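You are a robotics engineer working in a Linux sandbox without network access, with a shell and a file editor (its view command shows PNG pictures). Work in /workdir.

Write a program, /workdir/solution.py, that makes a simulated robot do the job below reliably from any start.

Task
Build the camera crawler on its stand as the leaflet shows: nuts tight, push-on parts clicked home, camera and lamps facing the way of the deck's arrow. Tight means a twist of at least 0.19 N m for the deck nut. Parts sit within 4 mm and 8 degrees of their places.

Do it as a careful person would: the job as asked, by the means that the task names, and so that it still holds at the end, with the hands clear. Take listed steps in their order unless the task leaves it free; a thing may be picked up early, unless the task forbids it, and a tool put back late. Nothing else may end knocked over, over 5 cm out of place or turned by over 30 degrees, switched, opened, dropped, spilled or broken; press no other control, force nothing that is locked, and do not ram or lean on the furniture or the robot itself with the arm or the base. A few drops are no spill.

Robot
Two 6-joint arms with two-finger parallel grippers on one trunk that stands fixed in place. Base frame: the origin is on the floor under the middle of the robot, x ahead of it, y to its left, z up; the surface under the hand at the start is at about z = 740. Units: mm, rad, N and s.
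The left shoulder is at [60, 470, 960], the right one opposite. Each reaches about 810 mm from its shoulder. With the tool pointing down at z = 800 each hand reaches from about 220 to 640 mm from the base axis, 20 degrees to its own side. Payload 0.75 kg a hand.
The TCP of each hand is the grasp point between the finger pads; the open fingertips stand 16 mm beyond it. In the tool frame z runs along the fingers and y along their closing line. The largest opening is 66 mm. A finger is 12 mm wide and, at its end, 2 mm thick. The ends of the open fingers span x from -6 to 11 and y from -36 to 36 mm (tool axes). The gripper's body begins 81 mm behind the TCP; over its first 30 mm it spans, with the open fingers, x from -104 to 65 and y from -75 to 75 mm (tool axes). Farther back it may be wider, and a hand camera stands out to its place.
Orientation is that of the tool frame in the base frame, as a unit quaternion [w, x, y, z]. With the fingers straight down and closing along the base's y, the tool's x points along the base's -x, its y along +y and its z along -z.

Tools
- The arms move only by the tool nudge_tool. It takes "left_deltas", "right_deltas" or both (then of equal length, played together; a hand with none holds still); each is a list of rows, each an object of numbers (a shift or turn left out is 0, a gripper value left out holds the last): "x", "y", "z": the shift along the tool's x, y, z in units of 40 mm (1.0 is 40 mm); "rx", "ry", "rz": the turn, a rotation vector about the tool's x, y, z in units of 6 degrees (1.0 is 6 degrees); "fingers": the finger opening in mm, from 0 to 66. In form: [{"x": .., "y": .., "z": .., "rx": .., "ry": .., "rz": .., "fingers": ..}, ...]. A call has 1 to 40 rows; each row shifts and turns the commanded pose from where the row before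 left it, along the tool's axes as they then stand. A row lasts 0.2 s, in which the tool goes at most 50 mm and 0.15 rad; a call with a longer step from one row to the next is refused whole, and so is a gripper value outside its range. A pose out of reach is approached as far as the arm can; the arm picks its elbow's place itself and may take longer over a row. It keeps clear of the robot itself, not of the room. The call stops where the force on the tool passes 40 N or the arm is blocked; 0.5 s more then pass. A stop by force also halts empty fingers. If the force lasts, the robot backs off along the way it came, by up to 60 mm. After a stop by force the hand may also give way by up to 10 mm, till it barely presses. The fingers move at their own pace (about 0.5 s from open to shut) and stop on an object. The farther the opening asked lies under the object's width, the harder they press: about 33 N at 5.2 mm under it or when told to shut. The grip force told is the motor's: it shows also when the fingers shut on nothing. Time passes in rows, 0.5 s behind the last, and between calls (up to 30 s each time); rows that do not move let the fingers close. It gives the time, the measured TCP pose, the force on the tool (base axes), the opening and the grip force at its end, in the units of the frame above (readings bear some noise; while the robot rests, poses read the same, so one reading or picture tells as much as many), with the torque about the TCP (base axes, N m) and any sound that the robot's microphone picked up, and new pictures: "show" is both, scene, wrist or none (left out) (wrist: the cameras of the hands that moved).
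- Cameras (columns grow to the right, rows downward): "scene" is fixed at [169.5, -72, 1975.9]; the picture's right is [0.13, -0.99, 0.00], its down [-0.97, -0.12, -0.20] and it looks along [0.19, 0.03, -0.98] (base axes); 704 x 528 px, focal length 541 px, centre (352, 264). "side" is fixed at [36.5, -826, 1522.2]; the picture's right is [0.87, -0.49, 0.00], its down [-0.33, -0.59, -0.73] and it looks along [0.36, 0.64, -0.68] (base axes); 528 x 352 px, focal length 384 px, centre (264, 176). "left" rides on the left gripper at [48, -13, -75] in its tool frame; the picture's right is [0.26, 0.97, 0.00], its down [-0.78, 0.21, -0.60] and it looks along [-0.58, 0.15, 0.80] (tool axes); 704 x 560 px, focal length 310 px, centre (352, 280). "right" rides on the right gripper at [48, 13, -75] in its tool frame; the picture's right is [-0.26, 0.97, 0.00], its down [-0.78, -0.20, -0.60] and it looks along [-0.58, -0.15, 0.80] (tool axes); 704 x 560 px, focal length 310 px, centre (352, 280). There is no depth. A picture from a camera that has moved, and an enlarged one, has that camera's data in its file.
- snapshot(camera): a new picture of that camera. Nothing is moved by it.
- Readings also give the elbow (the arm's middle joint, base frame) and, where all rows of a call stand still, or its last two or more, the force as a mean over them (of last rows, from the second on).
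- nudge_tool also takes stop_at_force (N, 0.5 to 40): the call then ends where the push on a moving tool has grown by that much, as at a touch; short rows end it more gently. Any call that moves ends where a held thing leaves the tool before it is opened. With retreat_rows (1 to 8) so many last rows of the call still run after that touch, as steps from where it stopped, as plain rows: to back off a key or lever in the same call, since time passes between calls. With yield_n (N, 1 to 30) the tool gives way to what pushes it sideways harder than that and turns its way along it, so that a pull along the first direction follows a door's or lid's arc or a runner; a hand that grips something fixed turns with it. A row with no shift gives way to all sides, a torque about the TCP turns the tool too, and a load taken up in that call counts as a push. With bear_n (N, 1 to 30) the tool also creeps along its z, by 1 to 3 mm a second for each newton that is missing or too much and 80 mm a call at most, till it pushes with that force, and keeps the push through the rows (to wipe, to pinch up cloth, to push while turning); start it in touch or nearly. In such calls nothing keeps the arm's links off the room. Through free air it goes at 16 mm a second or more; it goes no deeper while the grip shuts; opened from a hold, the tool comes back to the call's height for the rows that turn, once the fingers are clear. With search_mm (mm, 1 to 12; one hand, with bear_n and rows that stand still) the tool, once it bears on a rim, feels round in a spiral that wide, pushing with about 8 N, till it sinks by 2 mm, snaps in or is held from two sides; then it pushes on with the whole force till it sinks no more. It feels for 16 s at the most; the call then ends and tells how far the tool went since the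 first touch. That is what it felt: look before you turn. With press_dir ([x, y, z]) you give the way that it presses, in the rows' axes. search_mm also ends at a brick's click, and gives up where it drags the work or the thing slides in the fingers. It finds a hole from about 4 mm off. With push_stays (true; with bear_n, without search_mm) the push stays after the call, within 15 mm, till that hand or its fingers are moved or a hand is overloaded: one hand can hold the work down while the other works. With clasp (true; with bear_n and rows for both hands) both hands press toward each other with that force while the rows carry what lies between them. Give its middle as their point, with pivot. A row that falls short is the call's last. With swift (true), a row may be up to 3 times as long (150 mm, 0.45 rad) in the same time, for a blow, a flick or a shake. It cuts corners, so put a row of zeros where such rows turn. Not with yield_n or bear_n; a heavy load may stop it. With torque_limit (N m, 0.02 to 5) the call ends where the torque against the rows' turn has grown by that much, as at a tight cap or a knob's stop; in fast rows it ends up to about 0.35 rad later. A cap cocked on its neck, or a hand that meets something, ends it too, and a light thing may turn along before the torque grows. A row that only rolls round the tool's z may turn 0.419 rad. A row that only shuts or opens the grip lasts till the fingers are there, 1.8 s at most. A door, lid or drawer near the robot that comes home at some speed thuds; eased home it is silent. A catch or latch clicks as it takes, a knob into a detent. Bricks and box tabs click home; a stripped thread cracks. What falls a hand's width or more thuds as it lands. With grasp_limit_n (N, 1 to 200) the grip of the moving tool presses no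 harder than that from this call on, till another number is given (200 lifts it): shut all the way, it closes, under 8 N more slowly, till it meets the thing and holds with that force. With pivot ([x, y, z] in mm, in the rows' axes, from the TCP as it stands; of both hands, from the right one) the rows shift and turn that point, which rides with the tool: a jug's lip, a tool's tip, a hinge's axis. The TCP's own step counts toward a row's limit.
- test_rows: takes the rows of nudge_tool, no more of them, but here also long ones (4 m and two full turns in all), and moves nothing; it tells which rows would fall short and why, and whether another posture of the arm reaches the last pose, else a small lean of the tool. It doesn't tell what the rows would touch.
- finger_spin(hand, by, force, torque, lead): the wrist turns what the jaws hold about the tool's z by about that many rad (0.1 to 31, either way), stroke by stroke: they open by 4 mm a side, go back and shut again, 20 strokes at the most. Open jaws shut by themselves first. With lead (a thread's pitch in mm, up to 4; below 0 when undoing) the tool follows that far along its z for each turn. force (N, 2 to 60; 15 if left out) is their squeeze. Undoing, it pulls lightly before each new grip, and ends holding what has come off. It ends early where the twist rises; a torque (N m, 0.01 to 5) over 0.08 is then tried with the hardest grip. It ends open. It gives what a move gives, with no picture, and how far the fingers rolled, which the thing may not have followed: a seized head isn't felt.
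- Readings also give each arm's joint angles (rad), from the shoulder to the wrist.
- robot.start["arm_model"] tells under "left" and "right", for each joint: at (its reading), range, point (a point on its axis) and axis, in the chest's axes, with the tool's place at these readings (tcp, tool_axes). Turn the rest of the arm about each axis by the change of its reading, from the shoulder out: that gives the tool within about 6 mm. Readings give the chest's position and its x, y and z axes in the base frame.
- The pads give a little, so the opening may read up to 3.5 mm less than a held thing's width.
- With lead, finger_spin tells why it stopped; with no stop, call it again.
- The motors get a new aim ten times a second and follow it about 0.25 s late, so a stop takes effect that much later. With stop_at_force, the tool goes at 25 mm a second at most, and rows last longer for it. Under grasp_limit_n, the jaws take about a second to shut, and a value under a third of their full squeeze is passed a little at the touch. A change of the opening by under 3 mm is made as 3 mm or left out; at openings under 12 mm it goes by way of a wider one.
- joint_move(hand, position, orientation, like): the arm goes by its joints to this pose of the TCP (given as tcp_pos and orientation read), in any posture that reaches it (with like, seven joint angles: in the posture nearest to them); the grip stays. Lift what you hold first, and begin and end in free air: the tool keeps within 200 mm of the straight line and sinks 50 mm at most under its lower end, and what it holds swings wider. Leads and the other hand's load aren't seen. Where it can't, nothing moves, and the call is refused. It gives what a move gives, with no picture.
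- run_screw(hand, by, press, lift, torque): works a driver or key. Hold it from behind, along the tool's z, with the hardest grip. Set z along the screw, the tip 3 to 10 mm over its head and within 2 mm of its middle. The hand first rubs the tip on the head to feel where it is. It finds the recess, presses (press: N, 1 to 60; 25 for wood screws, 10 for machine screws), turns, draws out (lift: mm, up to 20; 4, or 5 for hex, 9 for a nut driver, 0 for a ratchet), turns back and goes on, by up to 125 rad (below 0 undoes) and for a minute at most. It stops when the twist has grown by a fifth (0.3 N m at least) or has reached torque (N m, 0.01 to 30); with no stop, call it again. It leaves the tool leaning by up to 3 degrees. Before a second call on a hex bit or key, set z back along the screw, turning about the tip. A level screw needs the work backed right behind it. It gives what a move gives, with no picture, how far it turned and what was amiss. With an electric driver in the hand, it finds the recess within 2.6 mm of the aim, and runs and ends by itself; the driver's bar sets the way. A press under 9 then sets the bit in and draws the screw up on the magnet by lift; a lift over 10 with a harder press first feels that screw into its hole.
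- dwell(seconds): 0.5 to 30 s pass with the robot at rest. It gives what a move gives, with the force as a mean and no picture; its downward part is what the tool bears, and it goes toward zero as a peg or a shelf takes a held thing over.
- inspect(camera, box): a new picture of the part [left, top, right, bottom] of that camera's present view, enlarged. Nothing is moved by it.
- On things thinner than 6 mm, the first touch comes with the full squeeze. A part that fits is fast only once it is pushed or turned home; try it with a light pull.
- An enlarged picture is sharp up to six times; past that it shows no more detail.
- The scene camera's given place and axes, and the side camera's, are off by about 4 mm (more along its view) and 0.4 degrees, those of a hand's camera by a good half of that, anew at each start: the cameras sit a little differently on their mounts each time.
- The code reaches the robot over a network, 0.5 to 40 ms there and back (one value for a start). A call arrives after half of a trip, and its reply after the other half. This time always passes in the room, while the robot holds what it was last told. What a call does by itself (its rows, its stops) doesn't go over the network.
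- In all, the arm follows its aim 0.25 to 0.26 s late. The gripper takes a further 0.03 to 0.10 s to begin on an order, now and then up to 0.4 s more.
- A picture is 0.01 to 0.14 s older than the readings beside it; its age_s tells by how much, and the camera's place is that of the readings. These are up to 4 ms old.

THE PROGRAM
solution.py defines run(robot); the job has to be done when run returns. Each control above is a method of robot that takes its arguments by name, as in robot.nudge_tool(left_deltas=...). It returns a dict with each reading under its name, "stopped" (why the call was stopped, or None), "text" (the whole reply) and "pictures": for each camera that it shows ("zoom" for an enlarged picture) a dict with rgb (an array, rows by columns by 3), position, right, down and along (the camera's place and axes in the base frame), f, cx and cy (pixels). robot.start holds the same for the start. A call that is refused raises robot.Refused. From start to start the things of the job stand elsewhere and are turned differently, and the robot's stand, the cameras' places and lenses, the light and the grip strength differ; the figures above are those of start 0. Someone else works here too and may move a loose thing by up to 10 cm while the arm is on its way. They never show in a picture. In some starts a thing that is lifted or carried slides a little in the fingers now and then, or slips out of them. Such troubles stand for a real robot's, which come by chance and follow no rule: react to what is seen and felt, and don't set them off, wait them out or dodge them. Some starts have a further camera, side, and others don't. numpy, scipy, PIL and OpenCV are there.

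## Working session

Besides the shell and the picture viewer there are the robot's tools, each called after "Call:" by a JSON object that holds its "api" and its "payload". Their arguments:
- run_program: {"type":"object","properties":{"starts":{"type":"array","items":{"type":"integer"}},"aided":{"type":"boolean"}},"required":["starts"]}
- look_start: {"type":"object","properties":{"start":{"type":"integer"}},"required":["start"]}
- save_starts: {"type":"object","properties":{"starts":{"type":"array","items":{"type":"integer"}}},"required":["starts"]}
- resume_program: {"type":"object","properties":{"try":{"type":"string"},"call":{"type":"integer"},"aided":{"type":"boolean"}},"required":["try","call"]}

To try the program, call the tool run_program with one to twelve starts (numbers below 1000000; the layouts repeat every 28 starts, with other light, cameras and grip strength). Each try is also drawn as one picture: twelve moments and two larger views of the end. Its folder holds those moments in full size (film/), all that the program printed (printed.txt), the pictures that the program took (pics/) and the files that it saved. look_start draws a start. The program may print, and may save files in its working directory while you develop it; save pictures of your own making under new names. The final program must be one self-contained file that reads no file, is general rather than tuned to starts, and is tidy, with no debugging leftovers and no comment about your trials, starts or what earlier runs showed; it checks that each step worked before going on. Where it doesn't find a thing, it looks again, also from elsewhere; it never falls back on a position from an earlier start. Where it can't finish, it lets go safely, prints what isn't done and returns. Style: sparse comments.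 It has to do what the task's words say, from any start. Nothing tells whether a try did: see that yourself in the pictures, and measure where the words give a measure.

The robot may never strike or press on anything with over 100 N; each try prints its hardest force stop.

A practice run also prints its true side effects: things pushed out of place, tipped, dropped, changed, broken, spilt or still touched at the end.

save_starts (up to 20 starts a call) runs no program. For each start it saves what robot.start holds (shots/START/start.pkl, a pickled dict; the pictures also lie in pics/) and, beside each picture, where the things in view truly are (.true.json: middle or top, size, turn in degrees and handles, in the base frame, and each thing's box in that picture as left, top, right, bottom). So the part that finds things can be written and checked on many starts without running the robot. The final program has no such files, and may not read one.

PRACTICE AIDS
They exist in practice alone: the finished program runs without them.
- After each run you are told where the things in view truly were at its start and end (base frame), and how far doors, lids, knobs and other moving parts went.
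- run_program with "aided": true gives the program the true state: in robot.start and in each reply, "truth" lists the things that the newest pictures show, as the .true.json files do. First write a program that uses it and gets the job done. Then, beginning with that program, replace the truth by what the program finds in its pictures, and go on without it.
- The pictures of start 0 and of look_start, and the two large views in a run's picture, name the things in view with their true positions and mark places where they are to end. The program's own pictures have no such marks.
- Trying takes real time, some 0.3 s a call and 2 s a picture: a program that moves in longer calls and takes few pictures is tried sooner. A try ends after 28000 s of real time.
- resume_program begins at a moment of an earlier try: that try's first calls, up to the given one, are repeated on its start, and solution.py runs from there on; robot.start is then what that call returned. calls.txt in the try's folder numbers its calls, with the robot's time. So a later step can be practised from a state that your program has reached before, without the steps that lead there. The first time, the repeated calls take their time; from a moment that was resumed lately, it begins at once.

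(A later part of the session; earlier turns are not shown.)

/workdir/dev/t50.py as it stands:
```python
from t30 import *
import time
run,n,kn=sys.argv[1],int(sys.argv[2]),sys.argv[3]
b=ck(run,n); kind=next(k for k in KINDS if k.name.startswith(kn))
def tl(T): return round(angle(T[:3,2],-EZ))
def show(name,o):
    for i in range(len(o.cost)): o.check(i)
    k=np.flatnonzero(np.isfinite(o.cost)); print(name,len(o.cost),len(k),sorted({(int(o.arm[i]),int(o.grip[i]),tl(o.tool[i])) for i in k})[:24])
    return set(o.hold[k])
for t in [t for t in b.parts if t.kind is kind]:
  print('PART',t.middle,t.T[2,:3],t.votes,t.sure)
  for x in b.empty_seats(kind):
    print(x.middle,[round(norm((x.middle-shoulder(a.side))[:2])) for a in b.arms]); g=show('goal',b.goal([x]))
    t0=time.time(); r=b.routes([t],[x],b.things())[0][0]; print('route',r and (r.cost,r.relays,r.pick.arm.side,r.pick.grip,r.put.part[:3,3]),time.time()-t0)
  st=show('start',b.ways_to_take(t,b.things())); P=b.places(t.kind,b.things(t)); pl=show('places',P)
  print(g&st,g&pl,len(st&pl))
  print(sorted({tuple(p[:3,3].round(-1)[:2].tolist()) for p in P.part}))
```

```bash
cd /workdir/dev; cat p4_parts.py; timeout 550 python t50.py 043_start1019 1382 roll 2>&1 | cut -c1-400
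```

```text
# ---------------------------------------------------------------- the kit

BOTH = (-1, 1)
PAD = np.array([3.6, 0.0, 9.0])
TIP = np.array([3.6, 0.0, 16.5])


def pin(x, y, zs, radius, tip):
    return [rod((x, y, zs[0]), (x, y, zs[1] - 1.5), radius, METAL, False), peg(x, y, (zs[1] - 0.9, zs[1]), tip, METAL)]


def bevelled(x, y, z, bevel, paint):
    return hull([(i * (x - b), j * (y - b), k * (z - bevel + b)) for i, j, k in itertools.product(BOTH, repeat=3)
                 for b in (0, bevel)], paint)


def stand_solids():
    solids = [box((-85, 85), (-48, 48), (0, 12), MOSS, 2), box((-55, 55), (-36, 36), (12, 46), MOSS)]
    for i, j in itertools.product(BOTH, BOTH):
        levels = ((46, 55, 28.8), (52.4, 55, 28.8), (56, 53.5, 31))
        solids.append(hull([(i * x, j * y, z) for z, end, face in levels for x in (34, end) for y in (face, 36)], MOSS))
    return solids


def chassis_solids():
    solids, wall = [box((-35.7, 35.7), (-18.2, 18.2), (0, 14), SLATE)], (0, 26)
    for i in BOTH:
        solids += [box((-35.7, 35.7), (i * 18.2, i * 28), wall, SLATE), box((i * 35.7, i * 56), (-28, 28), wall, SLATE),
                   box((i * 56, i * 60.4), (-49.5, 49.5), wall, SLATE), box((i * 95.6, i * 100), (-49.5, 49.5), wall, SLATE),
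                   box((i * 60.4, i * 95.6), (-4.4, 4.4), wall, SLATE), box((i * 100, i * 125), (-26, 26), (0, 10), SLATE),
                   peg(i * 50, 0, (26, 43.8), 7.4, METAL), *pin(i * 50, 0, (43.8, 61.3), 3, 1.9)]
        for j in BOTH:
            side = (j * 45.6, j * 49.5)
            solids += [box((i * 60.4, i * 95.6), (j * 4.4, j * 45.6), (0, 10), SLATE),
                       box((i * 60.4, i * 73.4), side, wall, SLATE), box((i * 82.6, i * 95.6), side, wall, SLATE),
                       box((i * 73.4, i * 82.6), side, (0, 17.2), SLATE), *pin(i * 113, j * 16, (10, 25.5), 2.9, 2)]
    return solids


def deck_solids():
    solids = [box((-100, 100), (-48, 48), (0, 4), ORANGE), *walls(0, 0, (9.4, 9.4), 5.9, (4, 22), ORANGE),
              *walls(-83, 0, (12.4, 20.4), 2.4, (4, 10), ORANGE),
              hull([(x, y, z) for x, y in ((72, 9.4), (72, -9.4), (97.3, 0)) for z in (3, 4.1)], WHITE)]
    for i in BOTH:
        solids += [peg(i * 50, 0, (3.5, 4.05), 3.7, BLACK), *pin(-86, i * 38, (4, 15.4), 2.4, 1.2),
                   *pin(38, i * 40, (4, 15.1), 2.9, 1.5), *pin(-38, i * 40, (4, 15.1), 2.9, 1.5),
                   hull([(82 + a * h, i * 30 + b * h, z) for h, z in ((3.7, 4), (3.7, 13.7), (2.6, 15))
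                         for a in BOTH for b in BOTH], BLACK)]
    return solids


def bar_solids():
    half = [(38, 0, 14)] + [(21 + 17 * np.cos(a), 0, 75 + 17 * np.sin(a)) for a in np.linspace(0, np.pi / 2, 4)]
    path = half + [(-x, y, z) for x, y, z in half[::-1]]
    return [peg(i * 38, 0, (0, 14), 6.9, BLACK) for i in BOTH] + [rod(a, b, 5, METAL, False) for a, b in zip(path, path[1:])]


def rack_solids():
    return [box((-168, 168), (-134.5, 134.5), (0, 9), WOOD), *walls(132, -88, (9.5, 9.5), 9, (9, 24), WOOD),
            *(box((x, x + 40), (-22, 118), (9, 31), WOOD) for x in (30, 120)),
            *(box((x - 3.6, x + 3.6), (-3.6, 3.6), (9, 19), WOOD) for x in (-62, -128)),
            *(peg(x, y, (9, 20), 2, WOOD) for x, y in ((-62, 108.5), (-62, 58.5), *itertools.product((-15.5, 60.5), (-68, -114))))]


def leans(centre, axis, width, cost=0.0, pad=PAD, most=180):
    """Tool poses that pinch at centre along axis, up to most degrees from above, each with its width and its cost."""
    R = np.c_[np.cross(axis, np.roll(axis, 1)), axis, np.roll(axis, 1)]
    poses = [frame(centre, R) @ turn(EY, degrees) @ turn(EZ, roll) @ shift(*-pad)
             for degrees in range(0, 360, 15) for roll in (0, 180)]
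    return [(T, width, cost) for T in poses if angle(T[:3, 2], -EZ) < most + 1]


def spins(step):
    return [turn(EZ, degrees) for degrees in range(0, 360, step)]


class Kind:
    """A kind of thing. It looks the same in its twin poses and can lie with each of its rests pointing up;
    lays are the rests that it may be put down in."""

    def __init__(self, name, solids, count=1, key=None, twins=spins(360), rests=(EZ,), lays=(0,), grips=(), pitch=2.0):
        self.name, self.count, self.key, self.twins = name, count, key, np.array(twins)
        self.shape = Shape(solids, pitch)
        self.rests = [self.resting(unit(up)) for up in rests]
        self.lays = [self.rests[i] for i in lays]
        self.grips, self.widths, self.grip_costs = (np.array([grip[i] for grip in grips]) for i in range(3))

    def resting(self, up):
        T = frame(R=align(up, EZ) if up[2] > -0.999 else rot(EX * np.pi))
        return shift(*-apply(T, self.shape.middle)[:2], -apply(T, self.shape.skin)[:, 2].min()) @ T

    def twin_near(self, T, guess):
        return min(T @ self.twins, key=lambda S: norm(gap(S, guess) * (1, 1, 1, 50, 50, 50)))


def propped(x, z, degrees):
    return np.array([x, np.tan(degrees * DEG), z])


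SIX_WAYS = (EZ, EY, -EY, EX, -EX, -EZ)
LEAFLET = Kind("leaflet", [hull([(x + t, y, z) for x, z in ((0, 3), (149, 260)) for y in (-210, 210) for t in (0, 3)], WHITE)],
               key=WHITE, pitch=6)
RACK = Kind("parts rack", rack_solids(), key=WOOD, pitch=4)
BOARD = Kind("board", [box((-167, 167), (-128, 128), (0, 9), WOOD),
                       *(box((x - 5, x + 5), (-106, -22), (9, 18), WOOD) for x in (-8, 132))], key=WOOD, pitch=4)
STAND = Kind("stand", stand_solids(), key=MOSS, twins=spins(180),
             grips=[g for j in BOTH for z, cost in ((54.4, 0), (56, 0.5))
                    for g in leans((44, j * 32.4, z), EY, 7.2, cost, most=45) + leans((44.5, j * 32.4, z), EX, 21, cost + 1, most=45)])
CHASSIS = Kind("chassis", chassis_solids(), key=SLATE, twins=spins(180), grips=leans((0, 0, 14), EY, 56))
DECK = Kind("deck", deck_solids(), key=ORANGE, grips=leans((0, 0, 15), EY, 30.6) + leans((0, 0, 15), EX, 30.6))
WHEEL = Kind("wheel unit", [box((-17, 17), (-20, 20), (-13.5, 15.2), METAL), box((-12.2, 12.2), (-16.8, 1.9), (14.6, 15.4), BLACK),
                            rod((0, 29.4, 0), (0, 51.3, 0), 37, BLACK), rod((0, 29.2, 0), (0, 52.2, 0), 22, YELLOW),
                            rod((0, 20, 0), (0, 29.4, 0), 2, METAL)], 4, BLACK,
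             rests=(propped(0, 1, 25.6), EZ, propped(1, 0, 22.5), propped(-1, 0, 22.5), propped(0, -1, 23.8), -EY, EY), lays=(0, 2, 3, 5),
             grips=leans((0, 2, 10), EX, 34, most=60) + leans((0, 0, 12.5), EX, 34, 0.4, most=45) + leans((0, -2, 0), EX, 34, 0.3)
             + leans((0, -2, 1), EZ, 29.5, 0.3)
             + [(turn(EY, a) @ T, *rest) for a in range(0, 360, 30) for T, *rest in leans((0, 41, 31), EY, 24, 3, most=15)])
BATTERY = Kind("battery", [bevelled(35, 17.5, 13.5, 1.5, BLUE)], key=BLUE, twins=spins(180),
               rests=(EZ, EY, -EZ, EX), lays=(0, 1, 3),
               grips=leans((0, 0, 8.5), EY, 35, most=60) + leans((0, 0, 0), EY, 35, 0.3) + leans((0, 0, 0), EZ, 27, 0.3)
               + leans((22, 0, 0), EY, 35, 1))
RECEIVER = Kind("receiver", [bevelled(12, 20, 12, 1.4, GREEN)], key=GREEN, twins=spins(180),
                rests=(EZ, EX, -EZ, EY), lays=(0, 1),
                grips=leans((0, 0, 4), EY, 40, most=75) + leans((0, 0, 2), EX, 24) + leans((0, 0, 0), EY, 40, 0.3))
BUMPER = Kind("bumper", [box((-11, 11), (-45, 45), (0, 20), RED, 1.5), *(peg(0, j * 16, (-0.05, 20.05), 3.6, BLACK) for j in BOTH)],
              2, RED, twins=spins(180) + [shift(z=20) @ turn(axis, 180) for axis in (EX, EY)], rests=(EZ, EX, EY), lays=(0, 1, 2),
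              grips=leans((0, 0, 21.5), EX, 22, most=45) + leans((0, 0, 11), EX, 22) + leans((0, 0, 10), EZ, 20)
              + leans((0, 34, 10), EZ, 20, 1) + leans((0, 34, 10), EX, 22, 1))
CAMERA = Kind("mast camera", [box((-9, 9), (-9, 9), (0, 46), BLACK), box((-26, 22), (-20, 20), (46, 82), WHITE, 3.5),
                              rod((22, 0, 64), (34, 0, 64), 13, BLACK)], key=BLACK, rests=SIX_WAYS, lays=(1, 2, 3, 5),
              grips=leans((0, 0, 64), EY, 40) + leans((4, 0, 64), EX, 60, 0.7) + leans((-18, 0, 64), EZ, 36, 1)
              + [g for axis in (EX, EY) for g in leans((0, 0, 32), axis, 18, 1.5) + leans((0, 0, 18), axis, 18, 2.5)])
LAMP = Kind("lamp", [*walls(0, 0, (4.5, 4.5), 4.5, (0, 12), YELLOW), box((-13.7, 13.7), (-11.7, 11.7), (12, 36), YELLOW, 2),
                     rod((13, 0, 24), (14.7, 0, 24), 9, METAL)], 2, YELLOW, rests=SIX_WAYS, lays=(0, 1, 2, 3),
            grips=leans((0, 0, 24), EY, 24) + leans((0.5, 0, 24), EX, 29) + leans((0, 0, 18), EZ, 36, 1.5))
NUT = Kind("deck nut", [peg(0, 0, (0, 10.5), 9, METAL), peg(0, 0, (10.5, 25), 12.25, METAL), peg(0, 0, (-0.05, 25.05), 3.3, BLACK)],
           2, twins=spins(15), rests=(EZ, EX, -EZ), lays=(0, 1),
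           grips=leans((0, 0, 18), EY, 24.6, pad=PAD * EZ) + leans((0, 0, 26), EY, 24.6, 1.5, most=45)
           + leans((0, 0, 23.5), EY, 24.6, 3, PAD + 5 * EZ, 60), pitch=1.5)
ANTENNA = Kind("antenna", [peg(0, 0, (0, 28), 6.5, BLACK), peg(0, 0, (28, 87.3), 3.4, BLACK)], 2, BLACK, twins=spins(15),
               rests=(EZ, EX), lays=(0, 1), grips=leans((0, 0, 20), EY, 13) + leans((0, 0, 20), EY, 13, 4, PAD + 6 * EZ))
BAR = Kind("roll bar", bar_solids(), 2, BLACK, twins=spins(180), rests=(EZ, EY - 0.022 * EZ), lays=(0, 1),
           grips=leans((0, 0, 92), EY, 10, pad=PAD - EZ) + leans((38, 0, 50), EX, 10, 3) + leans((38, 0, 50), EX, 10, 4, PAD + 6.5 * EZ))
FIXTURES = (LEAFLET, RACK, BOARD)
KINDS = (*FIXTURES, STAND, DECK, CHASSIS, BATTERY, RECEIVER, BUMPER, WHEEL, LAMP, CAMERA, BAR, ANTENNA, NUT)
RACK_PLACES = {WHEEL: [shift(x, y, 47) @ turn(EZ, 90) for x in (50, 140) for y in (5.5, 93.5)],
               BAR: [shift(22.5, y, 9) for y in (-68, -114)],
               ANTENNA: [shift(-62, y, 9) for y in (108.5, 58.5)]}


def tips(centre, opening, *axes):
    """Tool poses with the fingertips, so far apart along one of the axes, on a part's top."""
    return opening, np.array([T for axis in axes for T, *_ in leans(centre, axis, opening, pad=TIP, most=45)])


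PRESSES = {CHASSIS: tips((0, 0, 26), 44, EY), WHEEL: tips((0, 2, 15.2), 18, EX, EY), BATTERY: tips((0, 0, 13.5), 20, EX, EY),
           BUMPER: tips((0, 0, 20), 50, EY), DECK: tips((0, 0, 4), 56, EX, EY), NUT: tips((0, 0, 25), 13, EY),
           RECEIVER: tips((0, 0, 12), 12, EX, EY), CAMERA: tips((0, 0, 82), 14, EX, EY), LAMP: tips((0, 0, 36), 5, EX, EY),
           ANTENNA: tips((0, 0, 88.8), 0, EY), BAR: tips((0, 0, 97), 26, EX)}


def mark(normal, level, inside, beside, lookalikes):
    """A label, lens or hole on one face: points in it and beside it, and the poses that only it tells apart."""
    u, v = np.roll(normal, 1), np.roll(normal, 2)
    return Mark(normal, *(np.array([normal * level + a * u + b * v for a, b in p]) for p in (inside, beside)), lookalikes)


def grid(us, vs):
    return list(itertools.product(us, vs))


Mark = namedtuple("Mark", "normal inside beside lookalikes")
MARKS = {
    WHEEL: mark(EZ, 15.3, grid((-7, 0, 7), (-12, -7, -2)), grid((-8, 0, 8), (7, 11, 15)), [turn(EY, a) for a in (90, 180, 270)]),
    LAMP: mark(EX, 14.5, grid((-4, 0, 4), (20, 24, 28)), grid((-9.3, 9.3), (14.7, 33.3)), spins(90)[1:]),
    BUMPER: mark(EZ, 20, grid((-1, 1), (-17, -15, 15, 17)), grid((-3, 3), (-28, 0, 28)),
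                 [shift(z=10) @ turn(EY, 90) @ shift(z=-10)]),
    BATTERY: mark(EZ, 13.5, grid(range(-24, 25, 2), (-1.5, 0, 1.5)), grid(range(-24, 25, 8), (-9, 9)), [turn(EX, 180)]),
    RECEIVER: mark(EZ, 12, grid((-1.5, 0, 1.5), range(-13, 14)), grid((-7.5, 7.5), range(-12, 13, 6)),
                   [turn(EY, a) for a in (90, 180, 270)]),
    NUT: mark(EZ, 25, grid((-1, 1), (-1, 1)), grid((-5, 5), (-5, 5)), []),
}
PART [419.07 -99.96 750.44] [ 0.02  0.99 -0.12] [0.] True
[443.22 311.82 882.45] [415, 871]
goal 66 30 [(0, 17, 60), (0, 18, 45), (0, 19, 45), (0, 20, 30), (0, 21, 30), (0, 22, 15), (0, 23, 15), (0, 24, 0), (0, 25, 0), (0, 26, 15), (0, 27, 15), (0, 28, 30), (0, 29, 30), (0, 30, 45), (0, 31, 45), (0, 32, 60)]
route None 4.47981858253479
[420.1  388.4  882.51] [369, 931]
goal 86 30 [(0, 17, 60), (0, 18, 45), (0, 19, 45), (0, 20, 30), (0, 21, 30), (0, 22, 15), (0, 23, 15), (0, 24, 0), (0, 25, 0), (0, 26, 15), (0, 27, 15), (0, 28, 30), (0, 29, 30), (0, 30, 45), (0, 31, 45), (0, 32, 60)]
route None 4.55724573135376
start 39 4 [(1, 118, 8), (1, 119, 8), (1, 120, 7), (1, 121, 7)]
places 3780 2626 [(0, 12, 90), (0, 14, 75), (0, 15, 75), (0, 16, 60), (0, 17, 60), (0, 18, 45), (0, 19, 45), (0, 20, 30), (0, 21, 30), (0, 22, 15), (0, 23, 15), (0, 24, 0), (0, 25, 0), (0, 26, 15), (0, 27, 15), (0, 28, 30), (0, 29, 30), (0, 30, 45), (0, 31, 45), (0, 32, 60), (0, 33, 60), (0, 34, 75), (0, 35, 75), (0, 37, 90)]
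set() {np.int64(32), np.int64(17), np.int64(18), np.int64(19), np.int64(20), np.int64(21), np.int64(22), np.int64(23), np.int64(24), np.int64(25), np.int64(26), np.int64(27), np.int64(28), np.int64(29), np.int64(30), np.int64(31)} 4
[(310.0, -220.0), (320.0, -240.0), (320.0, -190.0), (330.0, -260.0), (330.0, -170.0), (360.0, -260.0), (360.0, -220.0), (360.0, -170.0), (360.0, 550.0), (360.0, 580.0), (360.0, 600.0), (380.0, -260.0), (380.0, -170.0), (380.0, 530.0), (380.0, 620.0), (400.0, -240.0), (400.0, -190.0), (410.0, -220.0), (410.0, 530.0), (410.0, 580.0), (410.0, 620.0), (430.0, 220.0), (430.0, 530.0), (430.0, 620.0), (4
PART [ 493.31 -173.9   753.48] [-0.09  0.99 -0.04] [0.] True
[443.22 311.82 882.45] [415, 871]
goal 66 30 [(0, 17, 60), (0, 18, 45), (0, 19, 45), (0, 20, 30), (0, 21, 30), (0, 22, 15), (0, 23, 15), (0, 24, 0), (0, 25, 0), (0, 26, 15), (0, 27, 15), (0, 28, 30), (0, 29, 30), (0, 30, 45), (0, 31, 45), (0, 32, 60)]
route None 7.130655527114868
[420.1  388.4  882.51] [369, 931]
goal 86 30 [(0, 17, 60), (0, 18, 45), (0, 19, 45), (0, 20, 30), (0, 21, 30), (0, 22, 15), (0, 23, 15), (0, 24, 0), (0, 25, 0), (0, 26, 15), (0, 27, 15), (0, 28, 30), (0, 29, 30), (0, 30, 45), (0, 31, 45), (0, 32, 60)]
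route None 6.997838973999023
start 33 32 [(1, 48, 6), (1, 49, 6), (1, 50, 14), (1, 51, 14), (1, 52, 28), (1, 53, 28), (1, 90, 48), (1, 92, 33), (1, 93, 33), (1, 94, 18), (1, 95, 18), (1, 96, 6), (1, 97, 6), (1, 98, 14), (1, 99, 14), (1, 100, 28), (1, 101, 28), (1, 103, 43), (1, 118, 14), (1, 120, 6), (1, 121, 6), (1, 122, 18), (1, 123, 18), (1, 124, 33)]
places 5883 4211 [(0, 12, 90), (0, 14, 75), (0, 15, 75), (0, 16, 60), (0, 17, 60), (0, 18, 45), (0, 19, 45), (0, 20, 30), (0, 21, 30), (0, 22, 15), (0, 23, 15), (0, 24, 0), (0, 25, 0), (0, 26, 15), (0, 27, 15), (0, 28, 30), (0, 29, 30), (0, 30, 45), (0, 31, 45), (0, 32, 60), (0, 33, 60), (0, 34, 75), (0, 35, 75), (0, 37, 90)]
set() {np.int64(32), np.int64(17), np.int64(18), np.int64(19), np.int64(20), np.int64(21), np.int64(22), np.int64(23), np.int64(24), np.int64(25), np.int64(26), np.int64(27), np.int64(28), np.int64(29), np.int64(30), np.int64(31)} 20
[(310.0, -240.0), (320.0, -260.0), (320.0, -220.0), (330.0, -280.0), (330.0, -200.0), (360.0, -290.0), (360.0, -240.0), (360.0, -190.0), (360.0, 550.0), (360.0, 580.0), (360.0, 600.0), (370.0, -240.0), (380.0, -280.0), (380.0, -260.0), (380.0, -220.0), (380.0, -200.0), (380.0, 530.0), (380.0, 620.0), (390.0, -280.0), (390.0, -200.0), (400.0, -260.0), (400.0, -220.0), (410.0, -240.0), (410.0, 530.0
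```

```bash
cd /workdir/dev; sed -n 279,548p p8_job.py
```

```text
        on_stand = np.eye(4) if base.on_stand is None else base.on_stand
        level, least = levelled(base.T, on_stand[2, 3]), {STAND: 0.25, CHASSIS: 0.42, DECK: 0.28}[base.kind]
        found = seek(view, base.shape, level, spread((mm, mm, 0.7), (0.2, 0.2, mm / 2)), others, mm)
        if found.count > 100 and found.score < least + 0.14:
            far = seek(view, base.shape, level, spread((15, 15, 0.7), (0.2, 0.2, 8)), others, 15, (0, -3, 3, -6, 6))
            found = far if far.score > 1.1 * found.score else found
        trace("fit", "base", view, base, found, gap(level, found.T))  #D
        if found.count < (35 if found.score > 0.5 else 60 if found.score > least else 90):
            return np.nan
        if found.score > least:
            self.move_crawler(found.T @ inv(on_stand))
        return found.score / least

    def shown(self, arm, tool, thing):
        """How much of the thing's outline the hand's camera would see from that pose."""
        view = View(arm.lens.rgb, arm.lens.f, *arm.lens.centre, tool @ arm.mount)
        view.hidden = [(finger_shape(round(arm.width if arm.load else WIDEST)), tool)]
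        if arm.load:
            arm.load.T = tool @ arm.hold
        return outline(view, thing.shape, thing.T, self.around(view, self.stand if thing is self.station else thing)).weight.sum()

    def peeks(self, arm, base, hover):
        """Poses near the hover from which the base shows past the held part, the best first."""
        terrain = Terrain(self.things(arm.load))
        points = np.vstack([finger_points(round(arm.width)), BODY, apply(arm.hold, arm.load.shape.skin)])
        if self.shown(arm, hover, base) > 130:
            yield hover
        poses = [raised(arm, shift(x, y) @ hover, z) for step, z in ((55, 20), (85, 80)) for x, y in grid(*[step * np.arange(-2, 3)] * 2)]
        poses = [T for T in poses if terrain.room(apply(T, points), 18) > 15 and np.isfinite(strain(arm, T))]
        yield from sorted(poses, key=lambda T: 0.6 * norm(gap(T, hover)[:3]) - min(self.shown(arm, T, base), 220))[:2]

    def vantage(self, thing, taken):
        """The arm and pose with the best slanting view of the thing; its line of sight joins those that were taken."""
        terrain, choices = Terrain(self.things()), []
        for arm in self.arms:
            poses, costs = viewpoints(arm, terrain, thing.middle, np.add((110, 160, 260), thing.shape.reach))
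            eyes = poses @ arm.mount
            sights = unit(eyes[:, :3, 3] - thing.middle)
            costs = 0.5 * costs + 12 * (sights[:, 2] - 0.75) ** 2 + np.linalg.norm(eyes[:, :3, 3] - thing.middle, axis=1) / 100
            costs += np.linalg.norm(poses[:, :3, 3] - arm.pose[:3, 3], axis=1) / 200 + sum(4 * (sights @ s > 0.85) for s in taken)
            for _ in range(min(6, len(costs))):
                i = costs.argmin()
                choices.append((costs[i] - 3 * np.log(self.shown(arm, poses[i], thing) + 1), arm, poses[i], sights[i]))
                costs += 3 * (sights @ sights[i] > 0.93)
        if not choices:
            return None, None
        _, arm, pose, sight = min(choices, key=lambda c: c[0])
        taken.append(sight)
        return arm, pose

    def look_at_seat(self, seat, sights):
        """How the part lies over this seat, seen from other sides than the sights so far; None if it isn't there."""
        def agreement(T):
            return np.mean([seek(view, seat.shape, T, spread(1.5, 3), view.hidden, 3).score for view in views])

        views, offs, there, best = [], [], False, (0, None)
        base = next((s for s in self.seats if s.kind is DECK and s.done), seat.base)
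        for _ in range(3):
            arm, pose = self.vantage(seat, sights)
            if not arm:
                break
            self.travel(arm, pose, WIDEST)
            there |= self.look_at_crawler(arm, base, 4) > 1
            view = self.picture(arm, seat, seat.depth + 12 * len(views))
            view.T, view.hidden = inv(seat.T) @ view.T, [(shape, inv(seat.T) @ T) for shape, T in self.around(view, seat)]
            near = fit_seated(view, seat)
            trace("seated", view, seat, near)  #D
            if near.score > 0.5:
                return near.T
            far = seek(view, seat.shape, shift(z=seat.depth), spread(12, 12), view.hidden, 22, (0, -15, 15), (0, -15, 15))
            trace("seated", view, seat, far)  #D
            views, offs = views + [view], offs + [(near.T, 1), (far.T, 0.85)]
            best = max(((agreement(T) * trust, T) for T, trust in offs), key=lambda b: b[0])
            trace("say", "agreement", best[0], mmdeg(gap(np.eye(4), best[1])))  #D
            if len(views) > 1 and best[0] > 0.42:
                return best[1]
        if not there:
            raise Trouble("the crawler is not where it was")
        return best[1] if best[0] > 0.3 else None


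class Job(Eyes):
    calibrated = laid_out = False
    target = last_hold = None

    def over(self, arm, tool, least, opening=WIDEST):
        """A pose well above the tool pose, with a good view of what is there."""
        tool = tool @ shift(z=-20)
        points = apply(tool, np.vstack([finger_points(opening), BODY]))
        return raised(arm, tool, max(least, 12 - Terrain(self.things(arm.load)).room(points, 6)))

    def approach(self, thing, plan):
        """Bring a hand over the thing and measure it, till the plan holds; gives the route and the tool's pose for the grip."""
        sights = []
        for attempt in range(6):
            route = plan()
            if route:
                arm, pose = route.pick.arm, self.over(route.pick.arm, route.pick.tool, 25 + thing.shape.reach / 2)
            elif len(sights) < 2:
                arm, pose = self.vantage(thing, sights)
            else:
                break
            before = thing.T
            if arm:
                self.travel(arm, pose, WIDEST)
            if not arm or not self.look(arm, thing):
                self.loose.remove(thing)
                self.ghosts.append(thing.middle)
                raise Trouble(f"the {thing.kind.name} is not where it was")
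            step = thing.T @ inv(before)
            if not thing.sure and not attempt:
                self.make_sure(arm, thing)
            elif route and norm(gap(before, thing.T) * (1, 1, 1, 50, 50, 50)) < 5 + 3 * max(attempt - 1, 0):
                part, tool = step @ route.pick.part, step @ route.pick.tool
                cost, opening = access(Terrain(self.things(thing)), thing.kind, route.pick.grip, part, tool)
                if np.isfinite(cost + strain(arm, tool)):
                    return route, route.pick._replace(part=part, tool=tool), opening
        if not self.in_the_way(thing, 0):
            self.loose.remove(thing)
        raise Trouble(f"the {thing.kind.name} can't be got at")

    def lower(self, arm, tool, up, heights):
        """Go down toward the pose in stages, to stop early on meeting something."""
        for height in heights:
            for _ in range(2):
                arm.line(frame(height * up) @ tool)
                trace("lower", height, gap(frame(height * up) @ tool, arm.pose), arm.force) if (arm.pose[:3, 3] - tool[:3, 3]) @ up > height + 3.5 else None  #D
                if (arm.pose[:3, 3] - tool[:3, 3]) @ up < height + 3.5:
                    break
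            else:
                raise Trouble("the hand met something")

    def pinch(self, arm, tool, opening, width):
        up = way_up(tool)
        height = (arm.pose[:3, 3] - tool[:3, 3]) @ up
        arm.line(raised(arm, frame(30 * up) @ tool, max(height - 30, 0)), opening=opening)
        arm.reach(frame(30 * up) @ tool, 1.0, 3)
        self.lower(arm, tool, up, (18, 8, 0))
        arm.reach(tool, 1.0, 1)
        arm.grip(0)
        trace("pinch", arm.width, width, gap(tool, arm.pose))  #D
        if not width - 4.5 < arm.width < width + 6:
            raise Trouble("the grip missed")

    def take(self, thing, plan):
        route, pick, opening = self.approach(thing, plan)
        arm, kind = pick.arm, thing.kind
        self.last_hold = kind, pick.hold
        room = Terrain(self.things(thing)).room(apply(pick.tool, finger_points(opening)))
        tool = shift(z=-room * (kind in (ANTENNA, BAR) and room < 6)) @ pick.tool
        self.pinch(arm, tool, opening, kind.widths[pick.grip])
        arm.load, arm.pick, arm.hold, arm.plainness = thing, pick, inv(tool) @ pick.tool @ inv(kind.grips[pick.grip]), 0.7
        arm.line(frame(30 * way_up(tool)) @ tool)
        arm.line(raised(arm, arm.pose, 25))
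        self.check_hold(arm, 4)
        if arm.width > kind.widths[pick.grip] + 3:
            raise Trouble(f"the {kind.name} is askew in the fingers")
        return route

    def check_hold(self, arm, mm):
        if not arm.holding:
            raise Trouble(f"the {arm.load.kind.name} slipped out")
        self.look_in_hand(arm, mm)
        if arm.swing > 1.2:
            raise Trouble(f"the {arm.load.kind.name} is held the wrong way round")

    def let_go(self, arm):
        thing, tool = arm.load, arm.pose
        thing.T = tool @ arm.hold
        opening = access(Terrain(self.things(thing)), thing.kind, arm.pick.grip, thing.T, tool, True)[1]
        arm.grip(opening)
        arm.load = None
        self.withdraw(arm)

    def withdraw(self, arm):
        tool = arm.pose
        for height in (6, 30):
            arm.line(frame(height * way_up(tool)) @ tool)
        arm.line(raised(arm, arm.pose, 20))
        arm.anchor()

    def lay(self, arm, T):
        thing = arm.load
        self.travel(arm, raised(arm, T @ inv(arm.hold), 30))
        if not arm.holding:
            raise Trouble(f"the {thing.kind.name} slipped out")
        self.look_in_hand(arm, 3)

        def goal(height):
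            return shift(z=height) @ T @ inv(arm.hold)

        try:
            self.lower(arm, goal(0), EZ, (18, 8))
        except Trouble:
            cv2.circle(self.ground, (T[:2, 3] - AREA_LO).astype(int)[::-1].tolist(), 45, 0, -1)
            raise
        arm.reach(goal(8), 1.5, 2)
        arm.line(goal(-0.5), free=False)
        self.let_go(arm)
        thing.T = T

    def drag(self):
        """Tow the stand to its station by one of its tabs."""
        stand, tab = self.stand, self.tow[0]
        before = stand.T
        leg = best_tow(self.arms, Terrain(self.things(stand)), self.stand_way(), tab)
        if leg is None:
            raise Trouble("the stand can't be got at")
        arm, grip, path = leg
        self.travel(arm, self.over(arm, path[0], 60), WIDEST)
        if not self.look(arm, stand):
            raise Trouble("the stand is not where it was")
        hold, width = inv(before) @ path[0], STAND.widths[grip]
        self.pinch(arm, stand.T @ hold, width + 22, width)
        with suppress(Trouble):
            self.haul(arm, hold, apply(path[-1], PAD)[:2])
        arm.bias = arm.sag
        arm.line(arm.pose, free=False)
        arm.grip(width + 22)
        arm.line(frame(25 * way_up(arm.pose)) @ arm.pose)
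        self.travel(arm, self.over(arm, stand.T @ hold, 60), WIDEST)
        if not self.look(arm, stand):
            raise Trouble("the stand was lost from view")
        if norm(apply(stand.T, tab)[:2] - self.tow[1]) < 15:
            self.tow = None
            self.plan_for(STAND.twin_near(stand.T, self.station.T))
            astray = self.tows < 2 and self.snags()
        else:
            astray = norm(apply(stand.T, tab) - apply(path[-1], PAD)) > 20
        if astray:
            self.station = self.tow = None
            self.tows += 1

    def haul(self, arm, hold, goal):
        """Draw the pinched tab to the goal, stride by stride, leaning as far ahead as the soft joints need."""
        stand, tab, width, gone = self.stand, self.tow[0], arm.width, []
        ahead = unit(np.r_[goal - apply(arm.pose, PAD)[:2], 0])
        arm.bias = arm.sag + arm.give(11 * ahead, PAD)
        while (goal - apply(arm.pose, PAD)[:2]) @ ahead[:2] > 4:
            before = arm.pose
            arm.bias = arm.sag + np.clip(arm.bias - arm.sag, -MOST_GIVE, MOST_GIVE)
            arm.line(towing_way(stand.T, tab, goal)[1] @ hold)
            gone.append((arm.pose - before)[:3, 3] @ ahead)
            trace("drag", gap(stand.T @ hold, arm.pose), arm.force, arm.width, gone[-1], ((arm.bias - arm.sag) * 1e3).round())  #D
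            if arm.width < width - 4 or len(gone) > 5 and sum(gone[-4:]) < 5:
                raise Trouble("the stand does not follow")
            stand.T = towed(stand.T, tab, apply(arm.pose, PAD)[None, :2])[0]
            view, pin = arm.picture().shrunk(2), apply(stand.T, tab)
            found = max((fit([view], STAND.shape, stand.T, spread((6, 6, 0.5), (0.3, 0.3, 8)), self.around(view, stand),
                             start=frame(pin) @ turn(EZ, a) @ frame(-pin) @ stand.T) for a in (0, -4, 4, -8, 8)), key=lambda f: f.score)
            trace("fit", "tow", view, stand, found)  #D
            if found.score > 0.25:
                stand.T = levelled(found.T)

    def set_up(self):
        view = self.survey()
        if self.missing(STAND) or self.missing(RACK) + self.missing(BOARD) > 1:
            raise Trouble("the stand and the kit can't be found")
        self.calibrate(view)
        self.calibrated = True

    def put_aside(self, part, seats, away_from=None):
        """Lay the part ready for one of the seats; tells whether there was a way."""
        for _ in range(7):
            if self.way_aside(part, seats, away_from) is None:
                break
            route = self.take(part, lambda: self.way_aside(part, seats, away_from))
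            self.lay(route.pick.arm, route.put.part)
            trace("checkpoint", self)  #D
            if route.relays <= 1:
```

```bash
cd /workdir/dev; grep -n -i "roll bar\|trouble" ../runs/043_start1019/log.txt | cut -c1-210 | tail -50
```

```text
8:[1078] TROUBLE the held thing left the tool @ ['advance', 'fit_next', 'insert', 'aim_at', '_drop'] 
10:[1090] fit stays roll bar 0.66 171 [-0.9  1.1  0.5 -0.3 -0.1  0.4] at [ 515.6 -110.5  749.5] 
11:[1090] fit stays roll bar 0.62 163 [-1.1  0.9 -0.1 -0.1 -0.2  0.3] at [515.4 -64.6 748.9] 
21:[1113] TROUBLE the held thing left the tool @ ['advance', 'fit_next', 'insert', 'aim_at', '_drop'] 
23:[1125] fit stays roll bar 0.65 171 [-1.2  1.3  0.5 -0.3 -0.1  0.4] at [ 515.3 -110.3  749.5] 
24:[1125] fit stays roll bar 0.59 163 [-1.4  1.1 -0.2 -0.2 -0.1  0.1] at [515.1 -64.4 748.8] 
53:[1184] TROUBLE the grip missed @ ['advance', 'fit_next', 'take', 'pinch'] 
55:[1196] fit stays roll bar 0.66 170 [-1.2  1.4  0.6 -0.3 -0.1  0.4] at [ 515.3 -110.2  749.6] 
56:[1196] fit stays roll bar 0.60 163 [-1.4  1.1 -0.2 -0.2 -0.2  0.1] at [515.1 -64.4 748.8] 
79:[1232] fit look roll bar 0.81 84 [ 0.9  1.5 -0.1 -0.1  0.   0.4] at [ 517.4 -110.1  748.9] 
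81:[1241] fit held roll bar 0.78 61 [-1.   1.4  0.5 -0.9 -0.2  0.2] at [ 517.7 -109.7  801.4] 
82:[1245] SABOTAGE roll bar [ 501. -121.  897.] 0.00
83:[1245] TROUBLE the held thing left the tool @ ['advance', 'fit_next', 'lay', '_drop'] 
85:[1257] fit stays roll bar 0.61 163 [-1.4  1.2 -0.1 -0.2 -0.2  0.2] at [515.2 -64.3 748.9] 
87:[1259] fit look roll bar 0.81 86 [ 0.6  1.3 -0.1 -0.1  0.   0.3] at [517.1 -64.2 748.9] 
89:[1269] fit held roll bar 0.80 60 [-1.3  0.6 -1.7 -0.5 -0.4  0.1] at [517.3 -63.5 805.5] 
90:[1273] SABOTAGE roll bar [ 472. -120.  911.] 0.00
91:[1273] TROUBLE the held thing left the tool @ ['advance', 'fit_next', 'lay', '_drop'] 
93:[1285] fit stays roll bar 0.47 258 [-0.1 -0.7 -1.9 -0.1 -0.1  0.1] at [ 490.1 -126.4  753.1] 
95:[1287] fit look roll bar 0.56 242 [ 1.6  0.1 -0.7  2.8 -2.5  1.9] at [ 491.8 -125.6  754.3] 
96:[1289] fit look roll bar 0.45 240 [-1.3 -1.3 -7.  -3.3 -4.1 -0.3] at [ 490.5 -126.9  747.3] 
97:[1289] TROUBLE the roll bar can't be got at @ ['advance', 'fit_next', 'take', 'approach'] 
99:[1301] fit stays roll bar 0.47 271 [ 1.5  2.5 -1.9  0.5 -0.  -0.1] at [ 461.9 -122.4  754.2] 
109:[1312] fit look roll bar 0.69 253 [ 2.2  4.3  0.2  4.2  3.7 -2.1] at [ 462.5 -120.5  756.3] 
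110:[1314] fit look roll bar 0.79 237 [-0.9  0.8  0.3  0.1  0.2  0.1] at [ 461.6 -119.7  756.6] 
111:[1314] TROUBLE the roll bar can't be got at @ ['advance', 'fit_next', 'take', 'approach'] 
113:[1326] fit stays roll bar 0.47 259 [-0.1 -0.7 -1.9 -0.2  0.2  0. ] at [ 490.1 -126.3  753.2] 
115:[1328] fit look roll bar 0.57 238 [ 1.8  0.2 -1.   2.7 -2.6  2. ] at [ 492.  -125.4  754.2] 
116:[1330] fit look roll bar 0.46 240 [-1.5 -1.3 -6.8 -3.2 -4.1 -0.3] at [ 490.5 -126.7  747.3] 
117:[1330] TROUBLE the roll bar can't be got at @ ['advance', 'fit_next', 'take', 'approach'] 
119:[1342] fit stays roll bar 0.46 271 [ 1.9  2.8 -1.5  0.7  0.5  0.1] at [ 461.9 -122.3  754.6] 
121:[1344] fit look roll bar 0.67 248 [ 2.6  4.8  0.1  4.6  4.5 -1.9] at [ 462.6 -120.3  756.2] 
122:[1346] fit look roll bar 0.80 235 [-0.9  0.5  0.4  0.1  0.2  0.1] at [ 461.7 -119.9  756.6] 
123:[1346] TROUBLE the roll bar can't be got at @ ['advance', 'fit_next', 'take', 'approach'] 
125:[1358] fit stays roll bar 0.47 258 [-0.1 -0.7 -1.9 -0.2  0.4 -0.1] at [ 490.1 -126.4  753.1] 
127:[1360] fit look roll bar 0.57 240 [ 0.6  0.6  1.1  3.6 -1.1  2.3] at [ 490.8 -125.   756.1] 
128:[1362] fit look roll bar 0.46 243 [-0.7 -2.1 -8.8 -4.1 -5.1 -0.7] at [ 490.1 -127.2  747.3] 
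129:[1362] TROUBLE the roll bar can't be got at @ ['advance', 'fit_next', 'take', 'approach'] 
131:[1374] fit stays roll bar 0.47 271 [ 1.6  2.6 -2.   0.6  0.2 -0. ] at [ 461.8 -122.4  754.2] 
141:[1385] fit look roll bar 0.69 250 [ 2.4  4.6  0.1  4.5  4.1 -1.9] at [ 462.6 -120.4  756.3] 
142:[1387] fit look roll bar 0.81 233 [-0.8  0.6  0.3  0.   0.2  0.1] at [ 461.7 -119.8  756.6] 
143:[1387] TROUBLE the roll bar can't be got at @ ['advance', 'fit_next', 'take', 'approach'] 
145:[1399] fit stays roll bar 0.47 259 [-0.2 -0.6 -1.7 -0.3  0.3 -0.1] at [ 490.1 -126.2  753.7] 
147:[1401] fit look roll bar 0.56 241 [ 1.9 -0.1 -1.   2.9 -1.8  1.7] at [ 492.2 -125.7  754.4] 
148:[1403] fit look roll bar 0.46 241 [-1.6 -1.1 -7.1 -3.5 -3.7 -0.5] at [ 490.5 -126.7  747.3] 
149:[1403] TROUBLE the roll bar can't be got at @ ['advance', 'fit_next', 'take', 'approach'] 
166:    raise Trouble(f"the {thing.kind.name} can't be got at")
167:<run_path>.Trouble: the roll bar can't be got at
```

```bash
cd /workdir/dev; cat dev.py | sed -n 1,140p | cut -c1-200
```

```text
# ---------------------------------------------------------------- dev harness
import pickle, time, traceback, os, json
np.set_printoptions(precision=2, suppress=True, linewidth=220)
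class Counted:
    def __init__(s, robot, n=0): s.truth = None; s.r, s.n, s.start, s.Refused, s.clock = robot, n, robot.start, robot.Refused, 0
    def __getattr__(s, name):
        def call(**kw):
            s.n += 1; r = getattr(s.r, name)(**kw); s.clock = r.get("clock", s.clock); s.truth = r.get("truth") or s.truth
            odd = [l for l in r["text"].split("\n") if l and not l.startswith(("left_", "right_", "chest", "clock", "stops so far", "picture", "Picture", "truth")) and "joints allow" not in l]
            if odd and name not in ("inspect", "snapshot"): say("TEXT", name, " | ".join(odd).replace("(the readings are from after the stop)", "").replace("; the commanded pose is now the measured on
            return r
        return call
R = None; LOG = open("log.txt", "w", buffering=1); T0 = time.time(); FITS = open("fits.pkl", "wb")
def say(*a): print(f"[{R.n}]", *[f"{x:.2f}" if isinstance(x, (float, np.floating)) else x for x in a], file=LOG)
def mmdeg(g): return np.r_[g[:3], g[3:] / DEG].round(1)
class Pk(pickle.Pickler):
    def persistent_id(s, o):
        if o is R: return ("robot", 0)
        if isinstance(o, Kind): return ("kind", KINDS.index(o))
        if isinstance(o, Shape): return ("shape", [k.shape for k in KINDS].index(o)) if any(k.shape is o for k in KINDS) else ("finger", round(2 * np.abs(o.lo[0][1] + 0.5)) if False else round(2 * (-o
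        if isinstance(o, type) and o.__name__ in ("Thing", "Seat", "Arm", "Job", "View", "Fit", "Option"): return ("cls", o.__name__)
class Un(pickle.Unpickler):
    def persistent_load(s, p):
        a, b = p
        return R if a == "robot" else KINDS[b] if a == "kind" else KINDS[b].shape if a == "shape" else finger_shape(b) if a == "finger" else globals()[b]
def trace(what, *a):
    if what == "nudge":
        arm = a[0]; say("  nudge", arm.side[0], a[1], a[2] or "", arm.pose[:3, 3].round(1), "F", arm.force, "w", arm.width, "bias", (arm.bias * 1e3).round(0)) if VERBOSE else None
    elif what == "fit":
        tag, view, thing, found = a[:4]
        say("fit", tag, thing.kind.name, found.score, round(found.count), mmdeg(a[4] if len(a) > 4 else gap(thing.T, found.T)), "at", found.T[:3, 3].round(1), thing.votes.round(1) if len(thing.votes) 
        Pk(FITS).dump(dict(n=R.n, tag=tag, kind=thing.kind, before=thing.T, found=found, T=view.T, f=view.f, centre=view.centre, others=JOB.around(view, thing if thing is not JOB.station else JOB.stan
                           jpg=cv2.imencode(".jpg", view.rgb if view.rgb.shape[1] < 800 else view.rgb[:8, :8], [1, 95])[1])); FITS.flush()
    elif what == "seated":
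        view, seat, found = a
        say("fit seated", seat.kind.name, found.score, round(found.count), mmdeg(gap(np.eye(4), found.T)))
        Pk(FITS).dump(dict(n=R.n, tag="seated", kind=seat.kind, before=np.eye(4), found=found, T=view.T, f=view.f, centre=view.centre, others=view.hidden, jpg=cv2.imencode(".jpg", view.rgb, [1, 95])[1
    elif what == "checkpoint":
        for t in a[0].loose + a[0].seats: t.relief = None
        with open(f"ck{R.n}.pkl", "wb") as f: Pk(f).dump(a[0])
        say("CHECKPOINT", sum(s.filled for s in a[0].seats), f"clock {R.clock:.1f} real {time.time() - T0:.0f} cpu {time.process_time():.0f}")
    elif what == "survey": say("survey", [(t.kind.name[:4], t.middle.round().tolist()) for t in a[1].loose])
    elif what == "reach": say("  reach", a[0], mmdeg(a[1])) if VERBOSE else None
    elif what == "lower": say("  lower", a[0], mmdeg(a[1]), a[2])
    elif what == "drag": say("  drag", mmdeg(a[0]), *a[1:])
    elif what == "pinch": say("pinch", a[0], a[1], mmdeg(a[2]))
    elif what == "hover": a[0].hover = a[1:3]; trace("checkpoint", a[0])
    elif what == "truth":
        if "truth" in R.start:
            t = R.snapshot(camera="scene").get("truth", [])
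            t = t["things"] if isinstance(t, dict) else t
            say("truth", [(x["name"].split()[-1], *x["centre"][:2], x["yaw"], x["tilt"], x["foot_top_z"]) for x in t if "centre" in x and (norm(np.array(x["centre"])[:2] - a[0].middle[:2]) < 12 and x[
    elif what == "relative":
        if R.truth:
            t = R.truth["things"] if isinstance(R.truth, dict) else R.truth
            near = lambda thing: min([np.array(x["centre"]) - thing.middle for x in t if NAME.get(x["name"]) is thing.kind], key=norm, default=None)
            e1, e2 = near(a[0]), near(a[1].base)
            if e1 is not None and e2 is not None: say("RELERR", a[0].kind.name, (e1 - e2).round(1), "tool", ((e1 - e2) @ next(x for x in JOB.arms if x.load).pose[:3, :3]).round(1), "base", e2.round(1)
    elif what == "trouble": say("TROUBLE", a[0], "@", [x.name for x in traceback.extract_tb(a[0].__traceback__)][1:], "" if isinstance(a[0], Trouble) else traceback.format_exc())
    elif what == "station": say("station", a[0][:2, 3], heading(a[0]), a[1], a[2])
    else: say(what, *a)
NAME={'work stand':STAND,'crawler chassis':CHASSIS,'crawler deck':DECK,'drive wheel unit':WHEEL,'battery pack':BATTERY,'crawler bumper':BUMPER,'radio receiver':RECEIVER,'mast camera':CAMERA,'deck nut'
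VERBOSE = False; RESUME = None; EXPERIMENT = None
def run(robot):
    global R, JOB
    global RESUME
    if RESUME and not RESUME[1]:
        import glob
        cks = [(abs(float(l.split("clock ")[1].split()[0]) - robot.start["clock"]), int(l[1:l.index("]")]), p.split("/")[3]) for t in RESUME[0].split(",") for p in glob.glob(f"/workdir/runs/{t}*/log.t
        RESUME = min(cks)[2], min(cks)[1]; print(min(cks))
    R = Counted(robot, RESUME[1] if RESUME else 0)
    try:
        JOB = Un(open(f"/workdir/runs/{RESUME[0]}/ck{RESUME[1]}.pkl", "rb")).load() if RESUME else Job(R)
        if RESUME and RESUME[0] < '035':
            JOB.calibrated = JOB.laid_out = True; JOB.ghosts = []; JOB.shunned = Bench(JOB.arms).shunned
        if RESUME and RESUME[0] < '036':
            JOB.tows = 0
            for a in JOB.arms: a.sag = np.array([0, -0.022, -0.012, 0, 0, 0]) if a.adrift else a.bias
            for t in JOB.loose + JOB.seats:
                if t.kind is LAMP: t.votes = np.array([t.votes[0], 0, t.votes[1], 0])
        JOB.reserve = getattr(JOB,'reserve',0)
        JOB.shunned = {k: v if len(v) == 2 * len(k.grips) else np.zeros(2 * len(k.grips)) for k, v in JOB.shunned.items()}
        for a in JOB.arms: a.base = getattr(a, 'base', np.eye(4))
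        (EXPERIMENT or Job.build)(JOB)
    except Exception:
        say(traceback.format_exc()); print(traceback.format_exc()[-300:])
    if not EXPERIMENT: JOB.stand_down()
    import resource
    print("rss", resource.getrusage(0).ru_maxrss // 1024, "done", sum(s.done for s in JOB.seats), "calls", R.n, f"real {time.time() - T0:.0f} cpu {time.process_time():.0f}", "filled", sum(s.filled for
```

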